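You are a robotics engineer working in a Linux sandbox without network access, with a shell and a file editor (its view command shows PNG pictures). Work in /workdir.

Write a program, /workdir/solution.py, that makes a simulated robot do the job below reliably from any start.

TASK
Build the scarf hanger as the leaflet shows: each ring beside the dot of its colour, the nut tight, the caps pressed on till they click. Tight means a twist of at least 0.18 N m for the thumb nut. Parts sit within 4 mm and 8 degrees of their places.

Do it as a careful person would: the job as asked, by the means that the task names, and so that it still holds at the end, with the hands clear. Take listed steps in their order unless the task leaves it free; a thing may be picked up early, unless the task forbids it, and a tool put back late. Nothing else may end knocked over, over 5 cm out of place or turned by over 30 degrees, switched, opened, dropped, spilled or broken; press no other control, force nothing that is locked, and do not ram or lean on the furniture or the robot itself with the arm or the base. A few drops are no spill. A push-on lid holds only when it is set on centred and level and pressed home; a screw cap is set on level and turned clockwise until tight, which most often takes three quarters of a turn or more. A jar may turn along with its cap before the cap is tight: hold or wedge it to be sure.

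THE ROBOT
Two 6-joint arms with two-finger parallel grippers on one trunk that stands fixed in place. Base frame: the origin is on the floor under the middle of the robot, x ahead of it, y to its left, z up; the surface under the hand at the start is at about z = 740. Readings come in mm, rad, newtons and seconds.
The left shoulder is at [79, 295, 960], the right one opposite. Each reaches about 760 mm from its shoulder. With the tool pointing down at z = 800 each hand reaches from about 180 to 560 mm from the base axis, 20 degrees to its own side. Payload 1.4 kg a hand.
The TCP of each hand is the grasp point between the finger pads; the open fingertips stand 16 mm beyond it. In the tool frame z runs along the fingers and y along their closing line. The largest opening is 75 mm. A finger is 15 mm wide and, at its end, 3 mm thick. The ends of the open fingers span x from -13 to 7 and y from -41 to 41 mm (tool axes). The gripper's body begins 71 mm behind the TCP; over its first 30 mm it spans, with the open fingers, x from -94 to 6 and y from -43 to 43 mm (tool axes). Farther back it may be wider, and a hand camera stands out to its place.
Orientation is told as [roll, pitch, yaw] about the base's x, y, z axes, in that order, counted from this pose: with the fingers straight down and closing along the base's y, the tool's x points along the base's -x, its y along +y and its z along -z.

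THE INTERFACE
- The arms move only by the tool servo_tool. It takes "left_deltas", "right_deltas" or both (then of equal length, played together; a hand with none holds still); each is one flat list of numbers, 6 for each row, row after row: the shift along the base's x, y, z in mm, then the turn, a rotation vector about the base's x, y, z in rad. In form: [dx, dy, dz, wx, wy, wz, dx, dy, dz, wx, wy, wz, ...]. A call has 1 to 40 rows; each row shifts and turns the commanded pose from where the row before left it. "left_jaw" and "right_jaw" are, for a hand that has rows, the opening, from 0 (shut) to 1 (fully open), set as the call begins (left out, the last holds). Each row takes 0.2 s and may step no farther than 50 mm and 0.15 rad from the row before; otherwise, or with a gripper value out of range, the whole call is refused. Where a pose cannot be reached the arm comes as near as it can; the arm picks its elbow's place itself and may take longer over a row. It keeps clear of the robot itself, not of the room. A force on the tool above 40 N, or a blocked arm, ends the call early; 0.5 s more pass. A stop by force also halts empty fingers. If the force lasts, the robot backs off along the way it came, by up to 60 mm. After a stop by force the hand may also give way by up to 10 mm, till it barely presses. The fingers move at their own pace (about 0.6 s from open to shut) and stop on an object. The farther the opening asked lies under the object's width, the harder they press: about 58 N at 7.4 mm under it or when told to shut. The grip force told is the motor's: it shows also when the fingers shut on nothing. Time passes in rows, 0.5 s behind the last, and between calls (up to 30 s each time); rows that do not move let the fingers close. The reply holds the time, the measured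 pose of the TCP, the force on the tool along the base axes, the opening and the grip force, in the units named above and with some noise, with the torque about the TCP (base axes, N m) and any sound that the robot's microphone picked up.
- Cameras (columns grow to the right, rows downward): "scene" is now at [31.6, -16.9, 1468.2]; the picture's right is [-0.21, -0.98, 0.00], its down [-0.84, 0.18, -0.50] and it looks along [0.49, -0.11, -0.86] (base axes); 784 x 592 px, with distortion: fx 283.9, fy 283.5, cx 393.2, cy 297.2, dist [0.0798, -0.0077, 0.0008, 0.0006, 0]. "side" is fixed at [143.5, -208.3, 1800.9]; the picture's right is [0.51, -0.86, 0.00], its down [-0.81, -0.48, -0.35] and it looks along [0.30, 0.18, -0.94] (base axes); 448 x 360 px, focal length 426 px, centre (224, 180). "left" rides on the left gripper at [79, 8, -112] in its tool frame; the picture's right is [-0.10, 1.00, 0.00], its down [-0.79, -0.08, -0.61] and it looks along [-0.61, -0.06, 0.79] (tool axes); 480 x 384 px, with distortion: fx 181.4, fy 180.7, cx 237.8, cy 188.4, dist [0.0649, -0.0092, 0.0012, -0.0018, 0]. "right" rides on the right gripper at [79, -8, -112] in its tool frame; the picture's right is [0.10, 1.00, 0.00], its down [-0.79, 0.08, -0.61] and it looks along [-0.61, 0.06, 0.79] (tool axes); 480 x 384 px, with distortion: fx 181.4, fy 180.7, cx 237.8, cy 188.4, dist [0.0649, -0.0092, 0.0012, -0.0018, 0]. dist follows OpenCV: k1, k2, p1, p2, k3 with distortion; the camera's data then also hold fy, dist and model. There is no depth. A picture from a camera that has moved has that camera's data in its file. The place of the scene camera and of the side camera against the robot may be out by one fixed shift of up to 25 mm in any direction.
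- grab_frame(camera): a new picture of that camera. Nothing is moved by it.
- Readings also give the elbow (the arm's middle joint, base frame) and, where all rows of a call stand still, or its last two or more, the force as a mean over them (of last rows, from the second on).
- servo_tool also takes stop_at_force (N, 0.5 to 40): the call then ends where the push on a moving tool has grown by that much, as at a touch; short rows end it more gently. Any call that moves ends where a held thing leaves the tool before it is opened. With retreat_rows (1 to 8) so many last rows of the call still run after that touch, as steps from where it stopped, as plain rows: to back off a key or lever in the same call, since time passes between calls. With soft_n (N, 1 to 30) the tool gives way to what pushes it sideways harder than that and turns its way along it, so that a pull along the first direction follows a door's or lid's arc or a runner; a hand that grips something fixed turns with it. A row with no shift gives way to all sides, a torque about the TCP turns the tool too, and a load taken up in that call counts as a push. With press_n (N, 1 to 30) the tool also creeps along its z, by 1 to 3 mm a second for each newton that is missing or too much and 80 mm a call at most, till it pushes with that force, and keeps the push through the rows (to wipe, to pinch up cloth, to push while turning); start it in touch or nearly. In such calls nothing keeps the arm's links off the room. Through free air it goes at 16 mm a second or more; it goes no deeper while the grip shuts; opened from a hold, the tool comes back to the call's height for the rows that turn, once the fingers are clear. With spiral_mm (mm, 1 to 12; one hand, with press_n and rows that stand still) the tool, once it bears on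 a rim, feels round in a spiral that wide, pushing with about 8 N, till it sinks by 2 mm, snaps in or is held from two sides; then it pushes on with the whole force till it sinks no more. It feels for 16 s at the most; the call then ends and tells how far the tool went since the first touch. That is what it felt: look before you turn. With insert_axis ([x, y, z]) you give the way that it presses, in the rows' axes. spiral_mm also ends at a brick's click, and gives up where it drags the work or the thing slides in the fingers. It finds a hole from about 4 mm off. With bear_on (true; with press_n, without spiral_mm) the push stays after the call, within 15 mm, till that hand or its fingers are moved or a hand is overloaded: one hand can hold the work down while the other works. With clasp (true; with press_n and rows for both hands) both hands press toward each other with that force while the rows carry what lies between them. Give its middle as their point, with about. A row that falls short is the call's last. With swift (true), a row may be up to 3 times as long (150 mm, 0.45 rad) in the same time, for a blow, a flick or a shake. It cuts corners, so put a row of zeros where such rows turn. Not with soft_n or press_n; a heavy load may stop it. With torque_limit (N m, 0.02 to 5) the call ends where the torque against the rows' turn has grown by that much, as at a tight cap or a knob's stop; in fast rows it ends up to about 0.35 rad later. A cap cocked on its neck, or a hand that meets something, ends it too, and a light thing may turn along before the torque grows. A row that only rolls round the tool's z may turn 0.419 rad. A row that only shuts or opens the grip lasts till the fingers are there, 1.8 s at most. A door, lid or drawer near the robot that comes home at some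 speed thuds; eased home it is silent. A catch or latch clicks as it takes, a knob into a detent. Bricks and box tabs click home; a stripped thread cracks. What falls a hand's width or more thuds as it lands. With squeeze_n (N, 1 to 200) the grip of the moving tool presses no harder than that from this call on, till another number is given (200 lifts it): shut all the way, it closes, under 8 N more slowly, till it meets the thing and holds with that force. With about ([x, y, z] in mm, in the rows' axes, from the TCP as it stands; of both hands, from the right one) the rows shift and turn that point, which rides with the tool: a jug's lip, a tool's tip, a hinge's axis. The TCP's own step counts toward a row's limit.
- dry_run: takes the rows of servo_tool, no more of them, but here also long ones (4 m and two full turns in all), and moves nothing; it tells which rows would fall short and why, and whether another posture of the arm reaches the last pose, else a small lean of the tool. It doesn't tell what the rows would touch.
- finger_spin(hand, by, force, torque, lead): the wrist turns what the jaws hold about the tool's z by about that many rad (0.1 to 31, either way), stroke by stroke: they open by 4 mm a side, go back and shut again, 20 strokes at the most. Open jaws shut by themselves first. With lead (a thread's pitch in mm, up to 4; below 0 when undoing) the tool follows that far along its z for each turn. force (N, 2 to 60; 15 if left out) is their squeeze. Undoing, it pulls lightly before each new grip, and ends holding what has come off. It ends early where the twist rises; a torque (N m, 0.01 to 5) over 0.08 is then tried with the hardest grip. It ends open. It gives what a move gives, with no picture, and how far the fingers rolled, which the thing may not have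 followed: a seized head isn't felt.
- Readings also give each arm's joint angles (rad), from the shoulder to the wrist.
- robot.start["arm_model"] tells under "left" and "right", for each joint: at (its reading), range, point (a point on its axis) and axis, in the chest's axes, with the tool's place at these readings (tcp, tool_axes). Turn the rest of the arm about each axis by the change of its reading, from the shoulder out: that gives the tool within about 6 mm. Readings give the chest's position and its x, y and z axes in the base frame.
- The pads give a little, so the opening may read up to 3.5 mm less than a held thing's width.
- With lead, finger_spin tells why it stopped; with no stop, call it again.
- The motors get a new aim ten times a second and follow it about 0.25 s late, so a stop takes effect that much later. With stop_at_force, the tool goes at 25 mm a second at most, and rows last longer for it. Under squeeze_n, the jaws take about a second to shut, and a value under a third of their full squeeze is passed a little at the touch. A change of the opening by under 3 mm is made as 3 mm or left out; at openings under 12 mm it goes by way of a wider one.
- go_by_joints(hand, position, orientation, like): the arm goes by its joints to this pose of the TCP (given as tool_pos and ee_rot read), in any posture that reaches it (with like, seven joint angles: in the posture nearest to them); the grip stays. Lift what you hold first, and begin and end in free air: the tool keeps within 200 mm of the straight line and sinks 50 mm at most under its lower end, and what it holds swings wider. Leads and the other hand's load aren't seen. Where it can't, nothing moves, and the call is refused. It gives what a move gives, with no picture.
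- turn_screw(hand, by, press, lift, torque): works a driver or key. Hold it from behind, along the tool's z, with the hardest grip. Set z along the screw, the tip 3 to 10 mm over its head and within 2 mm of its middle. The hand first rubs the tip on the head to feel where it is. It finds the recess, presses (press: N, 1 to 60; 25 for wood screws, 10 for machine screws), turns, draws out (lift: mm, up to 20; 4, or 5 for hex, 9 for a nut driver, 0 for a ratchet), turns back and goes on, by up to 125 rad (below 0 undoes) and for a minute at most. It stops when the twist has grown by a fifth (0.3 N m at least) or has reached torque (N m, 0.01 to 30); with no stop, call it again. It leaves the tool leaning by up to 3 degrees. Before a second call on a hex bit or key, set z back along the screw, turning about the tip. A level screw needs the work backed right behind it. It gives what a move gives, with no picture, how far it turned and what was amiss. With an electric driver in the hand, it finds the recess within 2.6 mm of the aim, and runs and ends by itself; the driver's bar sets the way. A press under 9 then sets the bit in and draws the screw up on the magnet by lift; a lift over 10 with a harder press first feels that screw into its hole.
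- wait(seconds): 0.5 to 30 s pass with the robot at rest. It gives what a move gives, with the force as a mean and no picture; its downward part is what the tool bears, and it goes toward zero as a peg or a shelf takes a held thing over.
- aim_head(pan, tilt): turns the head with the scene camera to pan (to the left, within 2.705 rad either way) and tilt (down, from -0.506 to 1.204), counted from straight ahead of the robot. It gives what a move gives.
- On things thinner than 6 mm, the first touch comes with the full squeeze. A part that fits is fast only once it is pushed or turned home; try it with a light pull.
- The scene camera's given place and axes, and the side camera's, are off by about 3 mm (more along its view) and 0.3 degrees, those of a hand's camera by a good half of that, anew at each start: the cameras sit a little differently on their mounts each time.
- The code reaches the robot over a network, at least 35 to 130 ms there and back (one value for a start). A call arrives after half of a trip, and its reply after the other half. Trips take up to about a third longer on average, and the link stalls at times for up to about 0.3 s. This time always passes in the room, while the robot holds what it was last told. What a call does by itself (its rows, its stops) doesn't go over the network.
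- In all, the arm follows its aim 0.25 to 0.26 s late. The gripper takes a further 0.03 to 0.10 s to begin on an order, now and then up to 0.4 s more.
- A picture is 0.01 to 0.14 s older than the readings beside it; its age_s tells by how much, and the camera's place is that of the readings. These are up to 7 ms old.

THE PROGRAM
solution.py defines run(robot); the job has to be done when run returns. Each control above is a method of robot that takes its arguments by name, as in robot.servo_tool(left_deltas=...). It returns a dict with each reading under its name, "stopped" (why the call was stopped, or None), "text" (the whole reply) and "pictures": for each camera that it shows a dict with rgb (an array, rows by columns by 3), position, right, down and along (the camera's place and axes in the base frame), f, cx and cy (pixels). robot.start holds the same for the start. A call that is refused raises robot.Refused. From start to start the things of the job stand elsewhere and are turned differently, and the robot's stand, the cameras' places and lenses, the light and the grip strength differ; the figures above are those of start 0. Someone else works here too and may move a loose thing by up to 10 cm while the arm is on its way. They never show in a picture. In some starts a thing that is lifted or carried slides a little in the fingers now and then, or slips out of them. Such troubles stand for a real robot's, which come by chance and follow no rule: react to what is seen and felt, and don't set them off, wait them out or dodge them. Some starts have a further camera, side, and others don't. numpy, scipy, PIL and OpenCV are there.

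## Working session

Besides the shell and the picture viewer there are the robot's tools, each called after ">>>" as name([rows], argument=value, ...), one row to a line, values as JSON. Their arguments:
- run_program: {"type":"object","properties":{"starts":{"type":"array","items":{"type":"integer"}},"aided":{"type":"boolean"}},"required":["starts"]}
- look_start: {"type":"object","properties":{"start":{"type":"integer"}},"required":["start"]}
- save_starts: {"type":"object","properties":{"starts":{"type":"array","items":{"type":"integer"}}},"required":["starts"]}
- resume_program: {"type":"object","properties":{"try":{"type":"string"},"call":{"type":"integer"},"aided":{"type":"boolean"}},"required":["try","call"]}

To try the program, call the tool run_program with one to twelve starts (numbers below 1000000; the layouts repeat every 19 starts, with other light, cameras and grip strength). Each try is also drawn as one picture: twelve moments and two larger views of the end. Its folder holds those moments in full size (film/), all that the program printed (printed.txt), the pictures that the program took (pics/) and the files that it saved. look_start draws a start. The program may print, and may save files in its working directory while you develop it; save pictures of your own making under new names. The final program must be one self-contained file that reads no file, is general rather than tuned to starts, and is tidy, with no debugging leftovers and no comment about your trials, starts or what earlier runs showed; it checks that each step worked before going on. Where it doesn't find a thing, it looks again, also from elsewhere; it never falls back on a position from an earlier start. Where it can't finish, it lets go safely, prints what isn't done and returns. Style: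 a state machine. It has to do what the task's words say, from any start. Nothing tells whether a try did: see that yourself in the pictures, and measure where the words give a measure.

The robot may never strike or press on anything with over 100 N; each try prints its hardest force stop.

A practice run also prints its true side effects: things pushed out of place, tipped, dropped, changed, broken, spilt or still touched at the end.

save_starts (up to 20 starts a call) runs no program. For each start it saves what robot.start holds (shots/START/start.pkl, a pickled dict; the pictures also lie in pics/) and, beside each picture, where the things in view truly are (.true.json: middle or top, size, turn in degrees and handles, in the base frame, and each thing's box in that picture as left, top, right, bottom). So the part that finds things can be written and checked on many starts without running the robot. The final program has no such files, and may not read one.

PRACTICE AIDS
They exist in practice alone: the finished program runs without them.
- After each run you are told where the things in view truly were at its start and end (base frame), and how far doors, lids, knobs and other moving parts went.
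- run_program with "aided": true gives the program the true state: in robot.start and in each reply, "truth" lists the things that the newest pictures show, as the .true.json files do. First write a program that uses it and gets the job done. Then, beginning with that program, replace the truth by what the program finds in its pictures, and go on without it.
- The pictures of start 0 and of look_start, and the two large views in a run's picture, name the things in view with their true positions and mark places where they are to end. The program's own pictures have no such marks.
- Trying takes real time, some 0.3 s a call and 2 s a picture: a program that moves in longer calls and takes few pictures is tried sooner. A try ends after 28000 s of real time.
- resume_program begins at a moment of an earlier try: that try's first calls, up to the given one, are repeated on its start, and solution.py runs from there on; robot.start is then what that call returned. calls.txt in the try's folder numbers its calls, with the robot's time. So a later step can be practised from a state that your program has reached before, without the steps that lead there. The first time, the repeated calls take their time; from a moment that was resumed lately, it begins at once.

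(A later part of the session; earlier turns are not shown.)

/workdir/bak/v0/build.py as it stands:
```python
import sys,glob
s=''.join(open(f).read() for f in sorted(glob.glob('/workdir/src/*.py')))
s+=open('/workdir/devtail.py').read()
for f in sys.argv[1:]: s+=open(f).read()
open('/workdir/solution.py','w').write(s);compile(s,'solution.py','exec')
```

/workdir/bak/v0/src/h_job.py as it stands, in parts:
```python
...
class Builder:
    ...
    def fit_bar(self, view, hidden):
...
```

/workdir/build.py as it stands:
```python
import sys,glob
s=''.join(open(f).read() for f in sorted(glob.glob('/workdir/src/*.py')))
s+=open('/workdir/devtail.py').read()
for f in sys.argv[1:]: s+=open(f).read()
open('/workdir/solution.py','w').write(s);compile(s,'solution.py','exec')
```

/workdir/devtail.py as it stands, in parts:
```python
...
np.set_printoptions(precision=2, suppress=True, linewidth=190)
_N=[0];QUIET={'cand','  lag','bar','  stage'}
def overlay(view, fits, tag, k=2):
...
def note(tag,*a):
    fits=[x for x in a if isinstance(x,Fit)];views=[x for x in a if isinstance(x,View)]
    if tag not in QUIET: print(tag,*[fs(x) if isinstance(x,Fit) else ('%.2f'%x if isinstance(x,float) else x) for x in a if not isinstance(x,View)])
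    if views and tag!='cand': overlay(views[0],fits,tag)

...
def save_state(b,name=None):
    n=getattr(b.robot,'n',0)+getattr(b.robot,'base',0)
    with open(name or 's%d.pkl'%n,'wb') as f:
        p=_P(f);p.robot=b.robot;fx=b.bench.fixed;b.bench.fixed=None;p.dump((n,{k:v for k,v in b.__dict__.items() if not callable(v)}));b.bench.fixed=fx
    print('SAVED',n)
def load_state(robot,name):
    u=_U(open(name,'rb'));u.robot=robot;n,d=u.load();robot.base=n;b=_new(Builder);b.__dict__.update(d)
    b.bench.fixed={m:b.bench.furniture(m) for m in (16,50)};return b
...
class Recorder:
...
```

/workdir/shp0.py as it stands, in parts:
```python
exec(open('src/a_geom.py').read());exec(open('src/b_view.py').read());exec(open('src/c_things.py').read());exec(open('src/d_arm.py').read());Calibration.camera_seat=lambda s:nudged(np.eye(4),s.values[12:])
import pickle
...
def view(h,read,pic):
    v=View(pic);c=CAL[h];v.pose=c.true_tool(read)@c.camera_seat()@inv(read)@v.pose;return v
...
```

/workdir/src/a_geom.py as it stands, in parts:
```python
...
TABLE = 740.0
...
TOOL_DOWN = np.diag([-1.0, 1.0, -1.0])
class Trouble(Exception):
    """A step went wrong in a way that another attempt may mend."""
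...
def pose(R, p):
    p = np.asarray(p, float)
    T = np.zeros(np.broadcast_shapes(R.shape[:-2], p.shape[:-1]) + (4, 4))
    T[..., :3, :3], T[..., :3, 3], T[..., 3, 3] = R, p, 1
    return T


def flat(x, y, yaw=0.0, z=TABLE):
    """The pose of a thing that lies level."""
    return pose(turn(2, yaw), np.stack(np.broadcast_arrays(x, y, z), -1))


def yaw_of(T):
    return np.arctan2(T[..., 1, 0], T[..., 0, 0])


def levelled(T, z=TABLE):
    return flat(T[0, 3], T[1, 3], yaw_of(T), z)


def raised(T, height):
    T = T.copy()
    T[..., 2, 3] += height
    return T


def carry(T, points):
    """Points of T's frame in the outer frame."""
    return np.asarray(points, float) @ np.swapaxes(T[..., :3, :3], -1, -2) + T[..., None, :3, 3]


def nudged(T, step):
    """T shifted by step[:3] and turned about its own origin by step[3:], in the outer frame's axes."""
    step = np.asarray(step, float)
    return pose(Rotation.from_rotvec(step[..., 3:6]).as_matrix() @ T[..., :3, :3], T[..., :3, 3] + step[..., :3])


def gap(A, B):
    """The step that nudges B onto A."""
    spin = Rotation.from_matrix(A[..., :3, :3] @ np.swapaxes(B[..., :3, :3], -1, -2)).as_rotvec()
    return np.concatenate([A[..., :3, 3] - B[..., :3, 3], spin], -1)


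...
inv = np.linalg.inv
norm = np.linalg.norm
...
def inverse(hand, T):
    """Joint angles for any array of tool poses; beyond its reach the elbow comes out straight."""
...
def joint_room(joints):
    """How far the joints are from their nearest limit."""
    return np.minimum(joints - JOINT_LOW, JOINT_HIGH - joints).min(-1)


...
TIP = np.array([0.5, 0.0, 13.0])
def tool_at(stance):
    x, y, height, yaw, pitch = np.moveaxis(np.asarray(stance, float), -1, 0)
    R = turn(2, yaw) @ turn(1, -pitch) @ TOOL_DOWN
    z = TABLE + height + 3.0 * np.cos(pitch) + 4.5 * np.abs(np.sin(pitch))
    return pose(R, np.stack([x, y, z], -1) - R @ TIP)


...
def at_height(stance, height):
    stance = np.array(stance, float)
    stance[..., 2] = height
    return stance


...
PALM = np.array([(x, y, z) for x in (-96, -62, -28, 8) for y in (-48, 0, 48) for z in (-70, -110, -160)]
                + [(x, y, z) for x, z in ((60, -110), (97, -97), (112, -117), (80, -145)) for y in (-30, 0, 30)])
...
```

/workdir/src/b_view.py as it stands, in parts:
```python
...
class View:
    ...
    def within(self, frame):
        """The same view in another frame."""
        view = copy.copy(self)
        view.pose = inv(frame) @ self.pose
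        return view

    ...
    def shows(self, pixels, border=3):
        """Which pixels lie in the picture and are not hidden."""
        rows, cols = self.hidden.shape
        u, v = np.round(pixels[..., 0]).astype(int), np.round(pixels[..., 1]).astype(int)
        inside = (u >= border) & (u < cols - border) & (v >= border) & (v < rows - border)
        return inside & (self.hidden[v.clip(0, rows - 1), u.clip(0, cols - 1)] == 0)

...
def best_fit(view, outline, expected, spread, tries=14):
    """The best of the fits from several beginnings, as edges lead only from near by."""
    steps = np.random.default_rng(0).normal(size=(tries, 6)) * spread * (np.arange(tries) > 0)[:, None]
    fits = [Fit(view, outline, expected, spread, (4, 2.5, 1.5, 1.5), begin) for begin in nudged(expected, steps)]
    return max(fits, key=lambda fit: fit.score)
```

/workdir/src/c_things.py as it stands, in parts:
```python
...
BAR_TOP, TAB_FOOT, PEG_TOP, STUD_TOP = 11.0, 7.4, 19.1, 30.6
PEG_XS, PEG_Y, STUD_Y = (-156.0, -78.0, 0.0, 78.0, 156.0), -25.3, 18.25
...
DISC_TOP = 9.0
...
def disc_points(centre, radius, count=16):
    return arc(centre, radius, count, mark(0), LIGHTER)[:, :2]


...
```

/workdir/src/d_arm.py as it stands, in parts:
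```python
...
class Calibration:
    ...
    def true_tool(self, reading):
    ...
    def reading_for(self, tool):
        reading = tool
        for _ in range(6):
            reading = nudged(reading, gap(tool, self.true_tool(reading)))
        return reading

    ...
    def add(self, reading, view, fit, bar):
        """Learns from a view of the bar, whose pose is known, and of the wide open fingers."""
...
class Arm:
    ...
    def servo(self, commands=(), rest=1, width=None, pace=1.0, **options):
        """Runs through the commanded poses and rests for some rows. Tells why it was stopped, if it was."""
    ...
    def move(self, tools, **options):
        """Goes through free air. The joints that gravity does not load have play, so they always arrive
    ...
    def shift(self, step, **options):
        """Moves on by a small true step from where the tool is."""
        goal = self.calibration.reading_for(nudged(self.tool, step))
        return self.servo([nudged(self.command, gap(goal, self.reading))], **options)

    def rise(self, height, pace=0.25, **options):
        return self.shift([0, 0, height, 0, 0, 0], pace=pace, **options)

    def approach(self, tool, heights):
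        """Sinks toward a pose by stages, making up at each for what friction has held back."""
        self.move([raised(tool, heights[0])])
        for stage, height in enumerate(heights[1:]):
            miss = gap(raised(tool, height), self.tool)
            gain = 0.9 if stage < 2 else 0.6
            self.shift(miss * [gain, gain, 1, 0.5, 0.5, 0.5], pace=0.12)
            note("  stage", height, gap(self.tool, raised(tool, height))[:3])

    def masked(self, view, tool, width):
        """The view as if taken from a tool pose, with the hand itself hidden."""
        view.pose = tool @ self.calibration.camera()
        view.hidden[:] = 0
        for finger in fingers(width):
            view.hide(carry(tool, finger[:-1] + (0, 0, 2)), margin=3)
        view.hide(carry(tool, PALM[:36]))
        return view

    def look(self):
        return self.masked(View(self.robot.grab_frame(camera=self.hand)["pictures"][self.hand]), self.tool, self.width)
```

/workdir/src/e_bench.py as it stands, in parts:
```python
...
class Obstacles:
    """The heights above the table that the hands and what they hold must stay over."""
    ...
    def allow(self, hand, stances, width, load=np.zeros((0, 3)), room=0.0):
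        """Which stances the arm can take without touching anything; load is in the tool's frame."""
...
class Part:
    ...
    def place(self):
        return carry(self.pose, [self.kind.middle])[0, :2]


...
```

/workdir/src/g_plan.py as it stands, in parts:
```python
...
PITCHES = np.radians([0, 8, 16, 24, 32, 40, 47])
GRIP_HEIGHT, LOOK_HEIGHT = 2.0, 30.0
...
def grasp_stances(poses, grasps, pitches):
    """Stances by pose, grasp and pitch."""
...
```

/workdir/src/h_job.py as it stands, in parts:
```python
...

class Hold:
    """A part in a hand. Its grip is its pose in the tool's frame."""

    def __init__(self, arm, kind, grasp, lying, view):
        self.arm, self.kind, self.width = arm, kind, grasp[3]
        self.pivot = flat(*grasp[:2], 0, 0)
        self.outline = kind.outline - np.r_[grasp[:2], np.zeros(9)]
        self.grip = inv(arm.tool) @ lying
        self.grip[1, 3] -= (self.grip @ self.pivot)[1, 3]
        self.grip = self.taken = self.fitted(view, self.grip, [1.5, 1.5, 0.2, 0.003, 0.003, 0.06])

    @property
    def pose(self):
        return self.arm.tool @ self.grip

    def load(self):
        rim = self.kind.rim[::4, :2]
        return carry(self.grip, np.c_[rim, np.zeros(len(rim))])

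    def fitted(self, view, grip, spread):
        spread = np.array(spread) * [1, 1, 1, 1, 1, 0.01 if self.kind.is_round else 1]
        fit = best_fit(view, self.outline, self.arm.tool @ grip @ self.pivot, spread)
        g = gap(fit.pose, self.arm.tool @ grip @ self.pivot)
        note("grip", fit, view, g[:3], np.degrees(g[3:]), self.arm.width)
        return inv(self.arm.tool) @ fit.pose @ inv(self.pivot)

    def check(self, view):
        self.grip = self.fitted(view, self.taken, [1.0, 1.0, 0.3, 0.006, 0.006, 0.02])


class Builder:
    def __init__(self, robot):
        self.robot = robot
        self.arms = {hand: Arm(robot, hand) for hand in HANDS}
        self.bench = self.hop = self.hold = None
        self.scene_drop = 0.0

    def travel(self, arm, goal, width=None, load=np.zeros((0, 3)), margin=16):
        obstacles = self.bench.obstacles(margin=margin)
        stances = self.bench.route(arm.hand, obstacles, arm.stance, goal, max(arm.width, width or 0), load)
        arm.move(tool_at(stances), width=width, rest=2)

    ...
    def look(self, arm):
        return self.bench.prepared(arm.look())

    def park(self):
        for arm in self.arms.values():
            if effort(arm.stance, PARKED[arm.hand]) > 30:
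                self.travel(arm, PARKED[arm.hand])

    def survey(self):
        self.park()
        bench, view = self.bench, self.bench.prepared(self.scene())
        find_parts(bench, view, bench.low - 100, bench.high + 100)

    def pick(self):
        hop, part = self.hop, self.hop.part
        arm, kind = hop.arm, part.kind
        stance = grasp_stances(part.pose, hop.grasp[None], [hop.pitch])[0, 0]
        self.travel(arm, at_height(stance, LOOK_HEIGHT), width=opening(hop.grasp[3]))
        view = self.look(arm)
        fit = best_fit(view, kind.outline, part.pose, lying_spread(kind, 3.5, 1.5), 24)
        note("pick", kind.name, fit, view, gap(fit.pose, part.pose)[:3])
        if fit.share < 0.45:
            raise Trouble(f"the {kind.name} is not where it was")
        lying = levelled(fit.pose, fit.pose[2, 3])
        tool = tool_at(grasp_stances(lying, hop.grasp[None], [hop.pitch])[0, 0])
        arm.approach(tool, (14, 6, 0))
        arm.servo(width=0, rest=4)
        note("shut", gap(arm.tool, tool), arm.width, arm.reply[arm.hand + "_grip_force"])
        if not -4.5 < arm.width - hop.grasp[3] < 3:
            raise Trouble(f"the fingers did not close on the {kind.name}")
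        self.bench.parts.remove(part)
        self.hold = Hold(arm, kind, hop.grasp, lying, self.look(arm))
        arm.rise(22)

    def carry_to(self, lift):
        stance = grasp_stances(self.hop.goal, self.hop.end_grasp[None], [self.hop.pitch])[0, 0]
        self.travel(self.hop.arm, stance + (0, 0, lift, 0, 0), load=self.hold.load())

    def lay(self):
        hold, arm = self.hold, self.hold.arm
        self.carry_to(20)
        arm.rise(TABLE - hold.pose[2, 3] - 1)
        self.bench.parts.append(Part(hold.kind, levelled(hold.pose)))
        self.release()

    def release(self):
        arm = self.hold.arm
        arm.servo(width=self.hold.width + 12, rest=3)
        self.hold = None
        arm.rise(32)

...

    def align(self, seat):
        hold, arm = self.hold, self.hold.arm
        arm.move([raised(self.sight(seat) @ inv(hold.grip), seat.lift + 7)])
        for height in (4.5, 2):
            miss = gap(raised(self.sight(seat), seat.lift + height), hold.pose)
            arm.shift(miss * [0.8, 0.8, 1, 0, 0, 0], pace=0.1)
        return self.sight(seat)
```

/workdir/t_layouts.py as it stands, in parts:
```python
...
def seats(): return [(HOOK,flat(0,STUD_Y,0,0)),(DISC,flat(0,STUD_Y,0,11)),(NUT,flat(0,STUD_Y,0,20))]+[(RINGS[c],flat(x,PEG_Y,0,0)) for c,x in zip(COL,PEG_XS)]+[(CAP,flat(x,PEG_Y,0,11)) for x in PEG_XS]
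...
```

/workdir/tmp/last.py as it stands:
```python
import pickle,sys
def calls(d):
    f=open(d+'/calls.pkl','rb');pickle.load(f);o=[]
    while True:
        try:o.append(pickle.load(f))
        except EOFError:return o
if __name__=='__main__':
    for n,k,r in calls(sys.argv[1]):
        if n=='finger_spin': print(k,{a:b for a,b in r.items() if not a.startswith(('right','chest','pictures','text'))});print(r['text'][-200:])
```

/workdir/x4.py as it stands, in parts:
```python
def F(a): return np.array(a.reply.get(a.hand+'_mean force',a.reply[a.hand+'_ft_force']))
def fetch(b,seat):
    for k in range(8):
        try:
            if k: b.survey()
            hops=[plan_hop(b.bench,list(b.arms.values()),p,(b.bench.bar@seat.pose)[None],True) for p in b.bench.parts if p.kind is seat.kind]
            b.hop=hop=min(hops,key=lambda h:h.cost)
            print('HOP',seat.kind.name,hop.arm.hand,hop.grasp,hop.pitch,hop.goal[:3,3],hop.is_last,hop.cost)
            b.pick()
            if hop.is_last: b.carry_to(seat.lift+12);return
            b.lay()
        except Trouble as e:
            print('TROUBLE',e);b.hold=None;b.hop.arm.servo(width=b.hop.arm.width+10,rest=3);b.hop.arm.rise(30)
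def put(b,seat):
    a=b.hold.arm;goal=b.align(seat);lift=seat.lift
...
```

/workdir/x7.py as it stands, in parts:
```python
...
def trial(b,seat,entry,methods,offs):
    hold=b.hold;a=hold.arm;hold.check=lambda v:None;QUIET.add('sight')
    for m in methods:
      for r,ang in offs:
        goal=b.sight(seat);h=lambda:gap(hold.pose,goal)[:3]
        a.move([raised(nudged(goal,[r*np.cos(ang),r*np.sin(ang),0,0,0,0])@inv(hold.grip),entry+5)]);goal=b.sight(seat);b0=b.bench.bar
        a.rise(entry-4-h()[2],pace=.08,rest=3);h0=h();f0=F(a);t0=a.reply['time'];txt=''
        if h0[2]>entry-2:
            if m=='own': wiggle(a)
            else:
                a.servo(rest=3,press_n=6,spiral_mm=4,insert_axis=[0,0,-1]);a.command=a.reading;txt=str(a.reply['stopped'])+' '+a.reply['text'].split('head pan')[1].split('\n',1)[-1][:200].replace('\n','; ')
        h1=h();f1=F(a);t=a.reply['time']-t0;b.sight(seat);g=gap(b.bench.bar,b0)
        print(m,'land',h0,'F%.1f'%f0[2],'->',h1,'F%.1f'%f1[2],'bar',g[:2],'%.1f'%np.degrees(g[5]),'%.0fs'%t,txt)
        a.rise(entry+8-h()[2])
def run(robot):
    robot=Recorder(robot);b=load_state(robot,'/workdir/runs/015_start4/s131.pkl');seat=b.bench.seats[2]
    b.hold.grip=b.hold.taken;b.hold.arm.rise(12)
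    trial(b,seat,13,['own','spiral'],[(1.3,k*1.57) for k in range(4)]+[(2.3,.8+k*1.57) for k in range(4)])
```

>>> resume_program(try="015_start4", call=131)

```text
start 4: the program crashed; ended at 296 s after 27 calls; force stops 0; side effects: hanger nut is still touched; picture: runs/018_start4/film.png
truly, at the start (base frame, mm): hanger bar middle [300.0, 2.0, 755.0], turned -90.0 degrees; hanger ring middle [409.0, -441.0, 746.0], turned -98.0 degrees; hanger ring middle [514.0, -327.0, 746.0], turned -66.0 degrees; hanger ring middle [307.0, -310.0, 746.0], turned 8.0 degrees; hanger ring middle [241.0, -430.0, 746.0], turned -9.0 degrees; hanger ring middle [401.0, -306.0, 746.0], turned 173.0 degrees; hanger hook middle [483.0, 387.0, 746.0], turned -67.0 degrees; clamp disc middle [485.0, 269.0, 744.0], turned -32.0 degrees; thumb nut middle [410.0, 89.0, 746.0], turned 44.0 degrees; ring cap middle [310.0, 300.0, 747.0], turned -158.0 degrees; ring cap middle [250.0, 280.0, 747.0], turned -122.0 degrees; ring cap middle [262.0, 357.0, 747.0], turned 88.0 degrees; ring cap middle [370.0, 230.0, 747.0], turned -27.0 degrees; ring cap middle [349.0, 353.0, 747.0], turned 45.0 degrees; rolled undercap middle [110.0, -625.0, 775.0], turned -90.0 degrees; leaflet middle [528.0, 2.0, 888.0], turned -90.0 degrees
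truly, at the end (base frame, mm): hanger bar middle [297.0, 4.0, 762.0], turned -90.0 degrees; hanger ring middle [409.0, -441.0, 746.0], turned -98.0 degrees; hanger ring middle [514.0, -327.0, 746.0], turned -66.0 degrees; hanger ring middle [307.0, -310.0, 746.0], turned 8.0 degrees; hanger ring middle [241.0, -430.0, 746.0], turned -9.0 degrees; hanger ring middle [401.0, -306.0, 746.0], turned 173.0 degrees; hanger hook middle [358.0, 2.0, 750.0], turned -92.0 degrees; clamp disc middle [315.0, 3.0, 764.0], turned -45.0 degrees; thumb nut middle [315.0, 3.0, 779.0], turned 49.0 degrees; ring cap middle [310.0, 300.0, 747.0], turned -158.0 degrees; ring cap middle [250.0, 280.0, 747.0], turned -122.0 degrees; ring cap middle [262.0, 357.0, 747.0], turned 88.0 degrees; ring cap middle [370.0, 230.0, 747.0], turned -27.0 degrees; ring cap middle [349.0, 353.0, 747.0], turned 45.0 degrees; leaflet middle [528.0, 2.0, 888.0], turned -90.0 degrees; lip balm middle [190.0, -625.0, 772.0], turned -90.0 degrees
own land [ 2.48  0.06 13.21] F0.9 -> [ 2.27  0.64 13.19] F1.2 bar [0.82 0.12] 0.2 7s 
own land [ 1.36  2.99 13.57] F2.1 -> [ 0.59  2.44 11.29] F-0.2 bar [0.85 0.52] 0.2 7s 
own land [ 0.63  0.55 12.54] F0.8 -> [-0.07  0.6   8.99] F-0.1 bar [-0.3  -1.26] -0.1 7s 
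Traceback (most recent call last):
  File "solution.py", line 1330, in run
    trial(b,seat,13,['own','spiral'],[(1.3,k*1.57) for k in range(4)]+[(2.3,.8+k*1.57) for k in range(4)])
    ~~~~~^^^^^^^^^^^^^^^^^^^^^^^^^^^^^^^^^^^^^^^^^^^^^^^^^^^^^^^^^^^^^^^^^^^^^^^^^^^^^^^^^^^^^^^^^^^^^^^^^
  File "solution.py", line 1324, in trial
    h1=h();f1=F(a);t=a.reply['time']-t0;b.sight(seat);g=gap(b.bench.bar,b0)
                                        ~~~~~~~^^^^^^
  File "solution.py", line 1209, in sight
    raise Trouble("the bar is not where it was")
<run_path>.Trouble: the bar is not where it was
```

```bash
cd /workdir; grep -v SAVED runs/018_start4/printed.txt | head -12 | cut -c1-260
```

```text
own land [ 2.48  0.06 13.21] F0.9 -> [ 2.27  0.64 13.19] F1.2 bar [0.82 0.12] 0.2 7s 
own land [ 1.36  2.99 13.57] F2.1 -> [ 0.59  2.44 11.29] F-0.2 bar [0.85 0.52] 0.2 7s 
own land [ 0.63  0.55 12.54] F0.8 -> [-0.07  0.6   8.99] F-0.1 bar [-0.3  -1.26] -0.1 7s 
Traceback (most recent call last):
  File "solution.py", line 1330, in run
    trial(b,seat,13,['own','spiral'],[(1.3,k*1.57) for k in range(4)]+[(2.3,.8+k*1.57) for k in range(4)])
    ~~~~~^^^^^^^^^^^^^^^^^^^^^^^^^^^^^^^^^^^^^^^^^^^^^^^^^^^^^^^^^^^^^^^^^^^^^^^^^^^^^^^^^^^^^^^^^^^^^^^^^
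  File "solution.py", line 1324, in trial
```

```bash
cd /workdir; ls runs/014_start4/*.pkl | tr '\n' ' '; cat > t_fric.py <<'E'
import glob,sys
for f in sorted(glob.glob('/workdir/src/*.py')): exec(open(f).read())
exec(open('/workdir/devtail.py').read())
def rd(r,h): return pose(Rotation.from_euler('xyz',r[h+'_ee_rot']).as_matrix()@TOOL_DOWN,r[h+'_tool_pos'])
def own(r,h):
    q=r[h+'_joint angles'];s=1 if h=='right' else -1
    return np.array([s*q[0],q[1],q[3]-np.pi/2,q[4]-np.pi/2,-s*(q[5]-np.pi/2),-s*q[6]])
def load(d,h):
    f=open(d+'/calls.pkl','rb');st=pickle.load(f);c=rd(st,h);out=[]
    while True:
        try:n,k,r=pickle.load(f)
        except EOFError:return out
        if n=='servo_tool' and h+'_deltas' in k:
            C=[]
            for row in np.reshape(k[h+'_deltas'],(-1,6)): c=nudged(c,row);C.append(inverse(h,c))
            if r['stopped']: c=rd(r,h);continue
            out.append((np.array(C),inverse(h,rd(r,h)),own(r,h)))
if __name__=='__main__':
  for d,h in (('runs/014_start4','left'),('runs/014_start14','left')):
    D=load(d,h);print(d,len(D))
    for j in range(6):
        best=None
        for b in np.radians(np.arange(0,.6,.02)):
            q=D[0][0][0,j];P=[]
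            for C,m,o in D:
                for c in C[:,j]: q=np.clip(q,c-b,c+b)
                P.append(q)
            M=np.array([m for _,m,_ in D]);res=M[:,j]-P;X=np.c_[np.ones(len(M)),np.sin(M[:,1]),np.cos(M[:,1]+M[:,2])]
            w=np.linalg.lstsq(X,res,rcond=None)[0];e=res-X@w;s=np.degrees(1.48*np.median(np.abs(e)))
            if b==0: s0=np.degrees(e.std())
            if best is None or e.std()<best[0]: best=(e.std(),s,b,w)
        print(' j%d band %.2f rms %.3f (none %.3f) mad %.3f'%(j+1,np.degrees(best[2]),np.degrees(best[0]),s0,best[1]),np.degrees(best[3]))
E
python3 t_fric.py
python3 - <<'E'
s=open('x7.py').read()
s=s[:s.index('def run')].replace('R=2.5','R=4').replace('entry-4-h','entry-6-h')
s+='''def run(robot):
    robot=Recorder(robot);b=load_state(robot,'/workdir/runs/014_start4/s%d.pkl'%N);seat=b.bench.seats[1]
    trial(b,seat,seat.lift,['own','spiral'],[(1.8,k*1.57) for k in range(4)]+[(2.8,.8+k*1.57) for k in range(4)])
'''
open('x7.py','w').write(s)
E
grep -n "SAVED\|HOP" runs/014_start4/printed.txt | cut -c1-80
```

```text
runs/014_start4/calls.pkl runs/014_start4/s106.pkl runs/014_start4/s113.pkl runs/014_start4/s34.pkl runs/014_start4/s44.pkl runs/014_start4/s57.pkl runs/014_start4/s82.pkl runs/014_start4/s95.pkl runs/014_start4 60
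 j1 band 0.00 rms 16.206 (none 16.206) mad 13.389 [ 21.95 -28.75  43.56]
 j2 band 0.00 rms 20.776 (none 20.776) mad 22.097 [-138.03   11.1   134.29]
 j3 band 0.58 rms 34.683 (none 34.836) mad 41.166 [ 207.62   -6.37 -213.75]
 j4 band 0.58 rms 17.168 (none 17.247) mad 17.548 [-68.54   2.7   91.37]
 j5 band 0.02 rms 4.632 (none 4.632) mad 5.143 [ 4.81  1.62 -9.74]
 j6 band 0.24 rms 15.095 (none 15.120) mad 15.160 [ 35.09  31.27 -56.84]
runs/014_start14 50
 j1 band 0.06 rms 0.095 (none 0.101) mad 0.099 [-0.07  0.07  0.04]
 j2 band 0.26 rms 0.121 (none 0.245) mad 0.064 [-0.33  0.11  0.48]
 j3 band 0.08 rms 0.210 (none 0.217) mad 0.220 [ 0.66 -0.4  -0.52]
 j4 band 0.16 rms 0.195 (none 0.231) mad 0.203 [-0.92  0.25  0.89]
 j5 band 0.22 rms 0.175 (none 0.203) mad 0.161 [ 0.6  -0.3  -0.52]
 j6 band 0.30 rms 0.255 (none 0.277) mad 0.244 [ 0.54 -0.31 -0.35]
29:SAVED 34
30:HOP hook left [-24.32  72.29   1.4    7.8 ] 0.2792526803190927 [317.81  -3.78
36:SAVED 44
56:SAVED 57
57:HOP clamp disc left [ 0.    0.   -1.36 36.  ] 0.5585053606381855 [357.97 111.
63:HOP clamp disc left [ 0.    0.    0.52 36.  ] 0.0 [318.22  -3.06 751.  ] True
69:SAVED 82
89:SAVED 95
90:HOP thumb nut left [ 0.    0.   -0.31 28.  ] 0.4188790204786391 [318.19  -4.3
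96:SAVED 106
109:SAVED 113
```

```bash
cd /workdir; cat > tmp/t.py <<'E'
import sys;sys.path.insert(0,'/workdir')
from t_fric import *
D=load('runs/014_start4','left')
for i,(C,m,o) in enumerate(D[:24]): print(i,len(C),np.degrees(m-C[-1]),np.degrees(o-m),'room %.2f'%joint_room(C).min())
E
python3 tmp/t.py; (echo "N=82"; cat x7.py) > tmp/x7n.py; python3 build.py x4.py tmp/x7n.py
```

```text
0 12 [ 0.13 -0.19  0.25 -0.09  0.31  0.21] [-0.03 -0.01  0.   -0.1   0.   -0.03] room 0.14
1 36 [ 82.97 -42.26  17.11  37.66 -12.86 -31.46] [ 0.05  0.06 -0.03 -0.   -0.12 -0.06] room 0.17
2 14 [ 52.54 -41.95  44.31  20.05  -6.82  -5.18] [-0.04  0.04 -0.01 -0.01  0.01  0.01] room 0.74
3 11 [ 36.67 -67.55  70.28   4.98  -9.38  17.74] [ 0.08 -0.19  0.13 -0.08 -0.05 -0.14] room 0.61
4 15 [ 27.55 -49.02  71.48  -1.98  -3.88  20.11] [-0.03  0.02 -0.15  0.07 -0.02 -0.06] room -0.18
5 17 [ 13.   -26.81  31.55  12.14  -1.83  41.19] [-0.01 -0.06  0.06 -0.08  0.06  0.06] room -0.18
6 26 [ 15.51 -50.83  74.59 -37.27   7.62  40.11] [-0.02  0.01  0.05 -0.1   0.    0.08] room -0.47
7 17 [ 25.84 -89.97 128.13 -51.68  10.49  25.01] [-0.06 -0.05  0.03 -0.07  0.05  0.04] room -0.45
8 35 [ 95.19  36.33 -48.58  32.5   -2.54 -47.13] [ 0.02  0.1  -0.14  0.11 -0.01 -0.02] room -0.18
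9 24 [ 47.2   -8.37 -10.7   31.78  -2.13   3.68] [-0.01 -0.01 -0.05  0.05  0.03  0.09] room 0.41
10 5 [47.46 -9.13 -9.35 30.98 -2.05  3.83] [ 0.02 -0.08  0.01  0.04 -0.09 -0.05] room 0.96
11 3 [47.34 -9.91 -8.67 31.01 -2.32  3.56] [ 0.04  0.    0.08 -0.04  0.03  0.03] room 0.94
12 3 [ 47.29 -10.1   -8.03  30.68  -2.08   3.56] [ 0.08  0.05 -0.03  0.12 -0.07  0.01] room 0.91
13 4 [ 47.3  -10.1   -8.05  30.58  -2.1    3.56] [-0.04 -0.07 -0.01  0.05  0.07  0.01] room 0.91
14 4 [ 47.32  -8.06 -10.14  31.58  -2.15   3.54] [ 0.05 -0.04 -0.09  0.06 -0.    0.03] room 0.93
15 29 [ 25.15 -52.48  81.12 -14.34   2.44  25.82] [-0.02 -0.03  0.    0.05  0.    0.02] room -0.18
16 5 [ 25.28 -52.83  82.24 -15.31   2.5   25.58] [-0.04 -0.03  0.03 -0.03 -0.02  0.07] room -0.18
17 2 [ 25.14 -52.76  82.21 -15.34   2.5   25.67] [ 0.02 -0.06  0.06 -0.05 -0.07 -0.1 ] room -0.18
18 2 [ 25.11 -52.78  82.45 -15.55   2.51  25.7 ] [ 0.03  0.07 -0.01 -0.06 -0.07 -0.11] room -0.18
19 6 [ 25.12 -52.57  82.7  -16.02   2.51  25.69] [ 0.02  0.01 -0.09  0.03 -0.07 -0.11] room -0.18
20 8 [ 25.14 -51.81  83.33 -17.44   2.4   25.67] [-0.   -0.05  0.02  0.01  0.05 -0.08] room -0.18
21 3 [ 25.09 -51.78  83.33 -17.68   2.33  25.75] [-0.07 -0.08  0.08 -0.04  0.01  0.02] room -0.18
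22 5 [ 25.05 -52.25  82.58 -15.83   2.38  25.74] [-0.03  0.01 -0.03 -0.02 -0.05  0.02] room -0.18
23 34 [ 95.44  36.58 -49.05  32.74  -2.6  -47.23] [ 0.01 -0.11  0.05 -0.14  0.05 -0.01] room -0.18
```

>>> resume_program(try="014_start4", call=82)

```text
start 4: the program ran to its end; ended at 453 s after 112 calls; force stops 0; side effects: hanger disc is still touched; picture: runs/019_start4/film.png
truly, at the start (base frame, mm): hanger bar middle [300.0, 2.0, 755.0], turned -90.0 degrees; hanger ring middle [409.0, -441.0, 746.0], turned -98.0 degrees; hanger ring middle [514.0, -327.0, 746.0], turned -66.0 degrees; hanger ring middle [307.0, -310.0, 746.0], turned 8.0 degrees; hanger ring middle [241.0, -430.0, 746.0], turned -9.0 degrees; hanger ring middle [401.0, -306.0, 746.0], turned 173.0 degrees; hanger hook middle [483.0, 387.0, 746.0], turned -67.0 degrees; clamp disc middle [485.0, 269.0, 744.0], turned -32.0 degrees; thumb nut middle [410.0, 89.0, 746.0], turned 44.0 degrees; ring cap middle [310.0, 300.0, 747.0], turned -158.0 degrees; ring cap middle [250.0, 280.0, 747.0], turned -122.0 degrees; ring cap middle [262.0, 357.0, 747.0], turned 88.0 degrees; ring cap middle [370.0, 230.0, 747.0], turned -27.0 degrees; ring cap middle [349.0, 353.0, 747.0], turned 45.0 degrees; rolled undercap middle [110.0, -625.0, 775.0], turned -90.0 degrees; leaflet middle [528.0, 2.0, 888.0], turned -90.0 degrees
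truly, at the end (base frame, mm): hanger bar middle [299.0, 2.0, 755.0], turned -90.0 degrees; hanger ring middle [409.0, -441.0, 746.0], turned -98.0 degrees; hanger ring middle [514.0, -327.0, 746.0], turned -66.0 degrees; hanger ring middle [307.0, -310.0, 746.0], turned 8.0 degrees; hanger ring middle [241.0, -430.0, 746.0], turned -9.0 degrees; hanger ring middle [401.0, -306.0, 746.0], turned 173.0 degrees; hanger hook middle [360.0, 1.0, 746.0], turned -91.0 degrees; clamp disc middle [322.0, 2.0, 775.0], turned -45.0 degrees; thumb nut middle [410.0, 89.0, 746.0], turned 44.0 degrees; ring cap middle [310.0, 300.0, 747.0], turned -158.0 degrees; ring cap middle [250.0, 280.0, 747.0], turned -122.0 degrees; ring cap middle [262.0, 357.0, 747.0], turned 88.0 degrees; ring cap middle [370.0, 230.0, 747.0], turned -27.0 degrees; ring cap middle [349.0, 353.0, 747.0], turned 45.0 degrees; leaflet middle [528.0, 2.0, 888.0], turned -90.0 degrees; lip balm middle [190.0, -625.0, 772.0], turned -90.0 degrees
own land [ 3.35  0.98 20.58] F4.7 -> [ 3.54  0.66 20.58] F4.2 bar [0.29 0.13] 0.0 7s 
own land [ 0.48  3.78 20.7 ] F3.3 -> [ 0.21  2.11 20.7 ] F2.7 bar [ 0.11 -0.25] 0.1 7s 
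own land [ 0.15  0.44 19.01] F0.3 -> [-1.53  1.22 14.11] F-0.6 bar [0.34 0.9 ] 0.2 7s 
own land [ 2.73  0.04 20.79] F4.1 -> [ 2.9  -0.35 20.88] F3.9 bar [ 0.05 -0.18] 0.0 7s 
own land [ 3.52  1.51 20.66] F3.3 -> [ 3.46  0.99 20.64] F2.6 bar [0.47 0.21] 0.1 7s 
own land [-0.37  3.79 20.59] F2.8 -> [-0.36  2.11 14.29] F-1.1 bar [1.03 1.49] 0.2 7s 
own land [ 0.61 -1.25 20.83] F4.1 -> [ 0.65 -1.45 20.81] F4.7 bar [ 0.24 -0.08] 0.1 7s 
own land [ 3.86 -1.49 20.53] F3.8 -> [ 3.22 -2.39 20.41] F4.0 bar [ 0.07 -0.24] 0.0 7s 
spiral land [ 2.   -0.71 20.63] F2.4 -> [ 2.3  -1.15 19.9 ] F7.5 bar [-0.05  0.04] -0.1 17s None , tilt: [-0.002, 0.949]
spiral land [ 2.59 -0.88 20.6 ] F10.0 -> [ 2.96 -0.85 20.94] F8.0 bar [ 0.22 -0.17] 0.0 17s None , tilt: [-0.002, 0.949]
spiral land [ 2.36 -0.54 20.48] F10.4 -> [ 3.53 -0.14 20.73] F8.1 bar [0.55 0.23] 0.1 17s None , tilt: [-0.002, 0.949]
spiral land [ 3.09 -0.45 20.6 ] F9.9 -> [ 4.63  0.46 20.79] F8.0 bar [1.23 0.74] 0.3 17s None , tilt: [-0.002, 0.949]
spiral land [ 3.75 -0.41 20.29] F10.0 -> [ 3.62 -0.9  20.45] F8.0 bar [-0.14 -0.84] -0.1 17s None , tilt: [-0.002, 0.949]
spiral land [ 3.98  0.09 20.53] F10.9 -> [ 4.68  0.51 20.65] F8.0 bar [0.84 0.16] 0.1 17s None , tilt: [-0.002, 0.949]
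spiral land [ 3.9   0.06 20.62] F9.2 -> [ 5.13  0.94 20.83] F8.0 bar [1.26 0.5 ] 0.3 17s None , tilt: [-0.002, 0.949]
spiral land [ 3.8   0.3  20.49] F9.7 -> [ 5.27  1.1  20.79] F7.9 bar [0.97 0.61] 0.3 17s None , tilt: [-0.002, 0.949]
```

```bash
cd /workdir; grep -v SAVED runs/019_start4/printed.txt | head -10 | cut -c1-260
```

```text
own land [ 3.35  0.98 20.58] F4.7 -> [ 3.54  0.66 20.58] F4.2 bar [0.29 0.13] 0.0 7s 
own land [ 0.48  3.78 20.7 ] F3.3 -> [ 0.21  2.11 20.7 ] F2.7 bar [ 0.11 -0.25] 0.1 7s 
own land [ 0.15  0.44 19.01] F0.3 -> [-1.53  1.22 14.11] F-0.6 bar [0.34 0.9 ] 0.2 7s 
own land [ 2.73  0.04 20.79] F4.1 -> [ 2.9  -0.35 20.88] F3.9 bar [ 0.05 -0.18] 0.0 7s 
own land [ 3.52  1.51 20.66] F3.3 -> [ 3.46  0.99 20.64] F2.6 bar [0.47 0.21] 0.1 7s 
own land [-0.37  3.79 20.59] F2.8 -> [-0.36  2.11 14.29] F-1.1 bar [1.03 1.49] 0.2 7s 
own land [ 0.61 -1.25 20.83] F4.1 -> [ 0.65 -1.45 20.81] F4.7 bar [ 0.24 -0.08] 0.1 7s 
own land [ 3.86 -1.49 20.53] F3.8 -> [ 3.22 -2.39 20.41] F4.0 bar [ 0.07 -0.24] 0.0 7s 
spiral land [ 2.   -0.71 20.63] F2.4 -> [ 2.3  -1.15 19.9 ] F7.5 bar [-0.05  0.04] -0.1 17s None , tilt: [-0.002, 0.949]
spiral land [ 2.59 -0.88 20.6 ] F10.0 -> [ 2.96 -0.85 20.94] F8.0 bar [ 0.22 -0.17] 0.0 17s None , tilt: [-0.002, 0.949]
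```

```bash
cd /workdir; cat > tmp/t.py <<'E'
import sys;sys.path.insert(0,'/workdir/tmp')
from last import *
for n,k,r in calls('runs/014_start4')[:9]: print(n,{a:(len(b)//6 if 'deltas' in a else b) for a,b in k.items()},r.get('stopped'),r['left_tool_pos'])
E
python3 tmp/t.py
python3 - <<'E'
s=open('src/d_arm.py').read()
i=s.index("    def approach(self");j=s.index("    def masked(")
s=s[:i]+'''    def approach(self, tool, heights):
        """Sinks toward a pose by stages, making up at each for what friction has held back."""
        self.move([raised(tool, heights[0])])
        for height in heights[1:]:
            self.shift(gap(raised(tool, height), self.tool) * [0.9, 0.9, 1, 0.5, 0.5, 0.5], pace=0.12)

    def touch_down(self, expected):
        """Sinks until something holds the tool up, about so far below. Tells the tool's height there."""
        self.rise(-expected - 3, pace=0.08, rest=2)
        for _ in range(4):
            before = self.tool[2, 3]
            self.rise(-2, rest=2)
            note("  touch", self.stance[2], self.reply[self.hand + "_mean force"])
            if before - self.tool[2, 3] < 0.7:
                return self.tool[2, 3]
        raise Trouble(f"the {self.hand} hand met nothing below it")

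    def rise_to(self, z):
        """Comes up to a height from touching down, when the command lies some way below."""
        for _ in range(6):
            if z - self.tool[2, 3] < 0.6:
                break
            self.rise(max(z - self.tool[2, 3], 1.5) + max(self.reading[2, 3] - self.command[2, 3] - 2, 0))

    def turn_about(self, place, angles, **options):
        """Turns the commanded pose to and fro about the vertical through a place."""
        axis, tool = flat(*place[:2]), self.calibration.true_tool(self.command)
        angles = np.concatenate([np.linspace(a, b, int(abs(b - a) / 0.12) + 2)[1:] for a, b in zip([0, *angles], angles)])
        return self.servo(self.calibration.reading_for(axis @ flat(0, 0, angles, 0) @ inv(axis) @ tool), **options)

'''+s[j:]
open('src/d_arm.py','w').write(s)

s=open('src/g_plan.py').read()
s+='''

SPIN_RADIUS, NUT_GRIP_HEIGHT = 116.0, BAR_TOP + DISC_TOP + 3


def longest_stroke(hand, stud, obstacles):
    """The widest range of yaws through which a hand can turn over the stud."""
    yaws = np.arange(-3.1, 3.1, 0.1)
    stances = np.stack(np.broadcast_arrays(*stud[:2], NUT_GRIP_HEIGHT, yaws, 0.0), -1)
    free = obstacles.allow(hand, stances, 42, room=0.1) & obstacles.allow(hand, at_height(stances, 50), 42, room=0.03)
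    runs = np.flatnonzero(np.diff(np.r_[0, free, 0])).reshape(-1, 2)
    first, end = max(runs, key=np.diff, default=(0, 1))
    return yaws[first], yaws[end - 1]


def steadying_stance(hand, bar, obstacles):
    """Where a hand can best hold the bar down, clear of the hand that turns the nut."""
    obstacles = Obstacles(obstacles.heights)
    obstacles.add(disc_points(carry(bar, [[0, STUD_Y, 0]])[0, :2], SPIN_RADIUS), 2000, 16)
    spots = [(x, -20, yaw, 0) for x in (-184, 184) for yaw in np.radians(range(0, 360, 15))]
    stances = at_height(grasp_stances(bar, np.array(spots), PITCHES).reshape(-1, 5), BAR_TOP + 4)
    stances = stances[obstacles.allow(hand, stances, 0, room=0.1)
                      & obstacles.allow(hand, at_height(stances, 40), 0, room=0.03)]
    if not len(stances):
        return None
    nearest = norm(carry(tool_at(stances), PALM)[..., :2] - carry(bar, [[0, STUD_Y, 0]])[0, :2], axis=-1).min(-1)
    room = joint_room(inverse(hand, tool_at(stances)))
    return stances[np.argmin(stances[:, 4] + 2 * np.maximum(0.4 - room, 0) + np.maximum(165 - nearest, 0) / 30)]
'''
open('src/g_plan.py','w').write(s)

s=open('src/h_job.py').read()
i=s.index("class Hold:");j=s.index("class Builder:")
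s=s[:i]+'''class Hold:
    """A part in a hand. Its grip is its pose in the tool's frame."""

    def __init__(self, arm, kind, grasp, lying, view):
        self.arm, self.kind, self.width = arm, kind, grasp[3]
        self.pivot = flat(*grasp[:2], 0, 0)
        self.outline = kind.outline - np.r_[grasp[:2], np.zeros(9)]
        self.grip = inv(arm.tool) @ lying
        self.grip[1, 3] -= (self.grip @ self.pivot)[1, 3]
        self.grip = self.fitted(view, [1.8, 0.4, 0.2, 0.003, 0.003, 0.06])

    @property
    def pose(self):
        return self.arm.tool @ self.grip

    def load(self):
        rim = self.kind.rim[::4, :2]
        return carry(self.grip, np.c_[rim, np.zeros(len(rim))])

    def fitted(self, view, spread):
        """The grip that a view shows. The spread is along the pads, across them and upward."""
        spread = np.array(spread) * [1, 1, 1, 1, 1, 0.01 if self.kind.is_round else 1]
        frame = flat(0, 0, self.arm.stance[3], 0)
        fit = best_fit(view.within(frame), self.outline, inv(frame) @ self.pose @ self.pivot, spread)
        g = gap(fit.pose, inv(frame) @ self.pose @ self.pivot)
        note("grip", fit, view.within(frame), g[:3], np.degrees(g[3:]), self.arm.width)
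        return inv(self.arm.tool) @ frame @ fit.pose @ inv(self.pivot)

    def check(self, view):
        self.fitted(view, [1.0, 0.2, 1.0, 0.006, 0.02, 0.01])


'''+s[j:]
i=s.index("        lying = levelled(fit.pose, fit.pose[2, 3])");j=s.index("        arm.servo(width=0, rest=4)")
s=s[:i]+'''        lying = levelled(fit.pose)
        tool = tool_at(grasp_stances(lying, hop.grasp[None], [hop.pitch])[0, 0])
        arm.approach(tool, (16, 9, 3))
        floor = arm.touch_down(3 + GRIP_HEIGHT)
        eye, lying[2, 3] = view.pose[:3, 3], TABLE + arm.stance[2]
        sight = carry(fit.pose, [kind.middle])[0] - eye
        lying[:2, 3] += sight[:2] / sight[2] * (lying[2, 3] - fit.pose[2, 3])
        note("floor", lying[2, 3] - TABLE, "seen", fit.pose[2, 3] - TABLE)
        arm.rise_to(floor + GRIP_HEIGHT)
'''+s[j:]
s=s.replace('note("shut", gap(arm.tool, tool), arm.width, arm.reply[arm.hand + "_grip_force"])','note("shut", gap(arm.tool, tool)[:2], arm.tool[2, 3] - floor, arm.width)')
s=s.replace("        arm.rise(22)\n","        arm.rise(30)\n").replace("self.carry_to(20)","self.carry_to(26)")
s=s.replace("        arm.rise(TABLE - hold.pose[2, 3] - 1)\n","        arm.touch_down(hold.pose[2, 3] - TABLE - 2)\n        arm.rise_to(arm.tool[2, 3] + 0.7)\n")
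i=s.index("    def align(self")
s=s[:i]+'''    def hover(self, seat, offset):
        """Brings the held part's hole just over its pin, and tells where its seat is."""
        hold, arm = self.hold, self.hold.arm
        for stage in range(6):
            goal = self.sight(seat)
            miss = gap(raised(goal, seat.lift + 2), hold.pose)[:3] + np.r_[offset, 0]
            if norm(miss[:2]) < 0.35 + 0.06 * stage and miss[2] > -1.5:
                break
            arm.shift(np.r_[0.8 * miss[:2], min(miss[2], 0) * (0.6 if miss[2] < -3 else 1), 0, 0, 0], pace=0.1)
        return goal

    def thread(self, seat):
        """Puts the held part's hole over its pin, trying again where it lands on the pin's tip."""
        hold, arm = self.hold, self.hold.arm
        arm.move([raised(self.sight(seat) @ inv(hold.grip), seat.lift + 7)])
        for attempt in range(16):
            offset = 0.4 * np.sqrt(max(attempt - 1, 0)) * np.array([np.cos(2.4 * attempt), np.sin(2.4 * attempt)])
            goal = self.hover(seat, offset)

            def depth():
                return goal[2, 3] + seat.lift - hold.pose[2, 3]

            arm.rise(depth() - 7, pace=0.06, rest=2)
            note("SUNK", attempt, depth(), gap(hold.pose, goal)[:2], arm.reply[arm.hand + "_mean force"])
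            if depth() < 3.2 and hold.kind.is_round:
                arm.turn_about(hold.pose[:3, 3], [0.25, -0.25, 0.25, 0], rest=2)
                note("TWISTED", depth(), gap(hold.pose, goal)[:2], arm.reply[arm.hand + "_mean force"])
            if depth() > 3.2:
                return goal
            arm.rise_to(arm.tool[2, 3] + 3)
        raise Trouble(f"the {hold.kind.name} does not go on its pin")

    def tighten(self, seat):
        bench = self.bench
        obstacles, stud = bench.obstacles(), (bench.bar @ seat.pose)[:3, 3]
        plans = []
        for arm, helper in (self.arms.values(), reversed(self.arms.values())):
            low, high = longest_stroke(arm.hand, stud, obstacles)
            stance = steadying_stance(helper.hand, bench.bar, obstacles)
            if stance is not None and high - low > 0.6:
                plans.append((high - low - stance[4], low, high, arm, helper, stance))
        if not plans:
            raise Trouble("the nut is out of reach")
        _, low, high, arm, helper, stance = max(plans, key=lambda plan: plan[0])
        note("plan", arm.hand, low, high, stance)
        self.park()
        self.travel(helper, at_height(stance, 40), width=0)
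        helper.approach(tool_at(stance), (14, 4))
        helper.touch_down(8)
        helper.rise(-6)
        self.travel(arm, np.r_[stud[:2], 55, high, 0], width=42)
        self.spin = arm, helper, low, high

    def stroke(self, seat, **options):
        bench, (arm, helper, low, high) = self.bench, self.spin
        fit = bench.fit_bar(self.look(arm))
        if fit.share < 0.4:
            raise Trouble("the bar is not where it was")
        bench.bar = levelled(fit.pose)
        x, y, z = (fit.pose @ seat.pose)[:3, 3]
        start = np.array([x, y, z - TABLE + 3, high, 0])
        arm.servo([arm.calibration.reading_for(tool_at(start))], pace=0.2)
        arm.servo(width=0, rest=4, **options)
'''
open('src/h_job.py','w').write(s)
E
cat > x6.py <<'E'
def T(a): return np.array(a.reply[a.hand+'_torque'])
def run(robot):
    robot=Recorder(robot);b=load_state(robot,'/workdir/runs/014_start4/s95.pkl');seat=b.bench.seats[2]
    b.survey();fetch(b,seat);b.thread(seat);a=b.hold.arm;a.turn_about(b.hold.pose[:3,3],[-.3]);a.rise_to(a.tool[2,3]+.7);b.release();seat.filled=True;save_state(b)
    b.tighten(seat);a,hp,lo,hi=b.spin
    def p(n): print(n,a.stance,F(a),T(a),a.width,a.reply['stopped'],'lag %.3f'%(inverse(a.hand,a.command)-inverse(a.hand,a.reading))[5],'helper',a.reply[hp.hand+'_ft_force'],'bar',b.bench.bar[:2,3],'%.1f'%np.degrees(yaw_of(b.bench.bar)))
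    for k in range(20):
        save_state(b);b.stroke(seat,squeeze_n=15);c=a.calibration.true_tool(a.command);c=carry(c,[TIP])[0]
        st=a.turn_about(c,[lo-hi],rest=2,torque_limit=.12);p('turned')
        if st: break
        a.servo(width=42,rest=3);a.turn_about(c,[hi-lo],rest=2)
    save_state(b);a.servo(width=0,rest=4,squeeze_n=200)
    for k in range(14):
        a.turn_about(c,[-.04],rest=3);p('more');
        if 'crack' in a.reply['text']: print(a.reply['text'][-200:]);break
        save_state(b)
    print([k for k in a.reply if not k.startswith(('left','right'))])
E
sed -i "s/QUIET={'cand',/QUIET={'  touch','cand',/" devtail.py; sed -i "s/    print('SAVED',n)//" devtail.py; python3 build.py x4.py x6.py
```

```text
servo_tool {'left_jaw': 1.0, 'left_deltas': 12} None [214.0, 520.7, 977.6]
servo_tool {'right_jaw': 1.0, 'right_deltas': 12} None [214.1, 520.8, 977.6]
aim_head {'pan': 0.0, 'tilt': 0.95} None [214.1, 520.8, 977.6]Traceback (most recent call last):
  File "/workdir/tmp/t.py", line 3, in <module>
    for n,k,r in calls('runs/014_start4')[:9]: print(n,{a:(len(b)//6 if 'deltas' in a else b) for a,b in k.items()},r.get('stopped'),r['left_tool_pos'])
                                                                                                                                     ~^^^^^^^^^^^^^^^^^
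KeyError: 'left_tool_pos'
```

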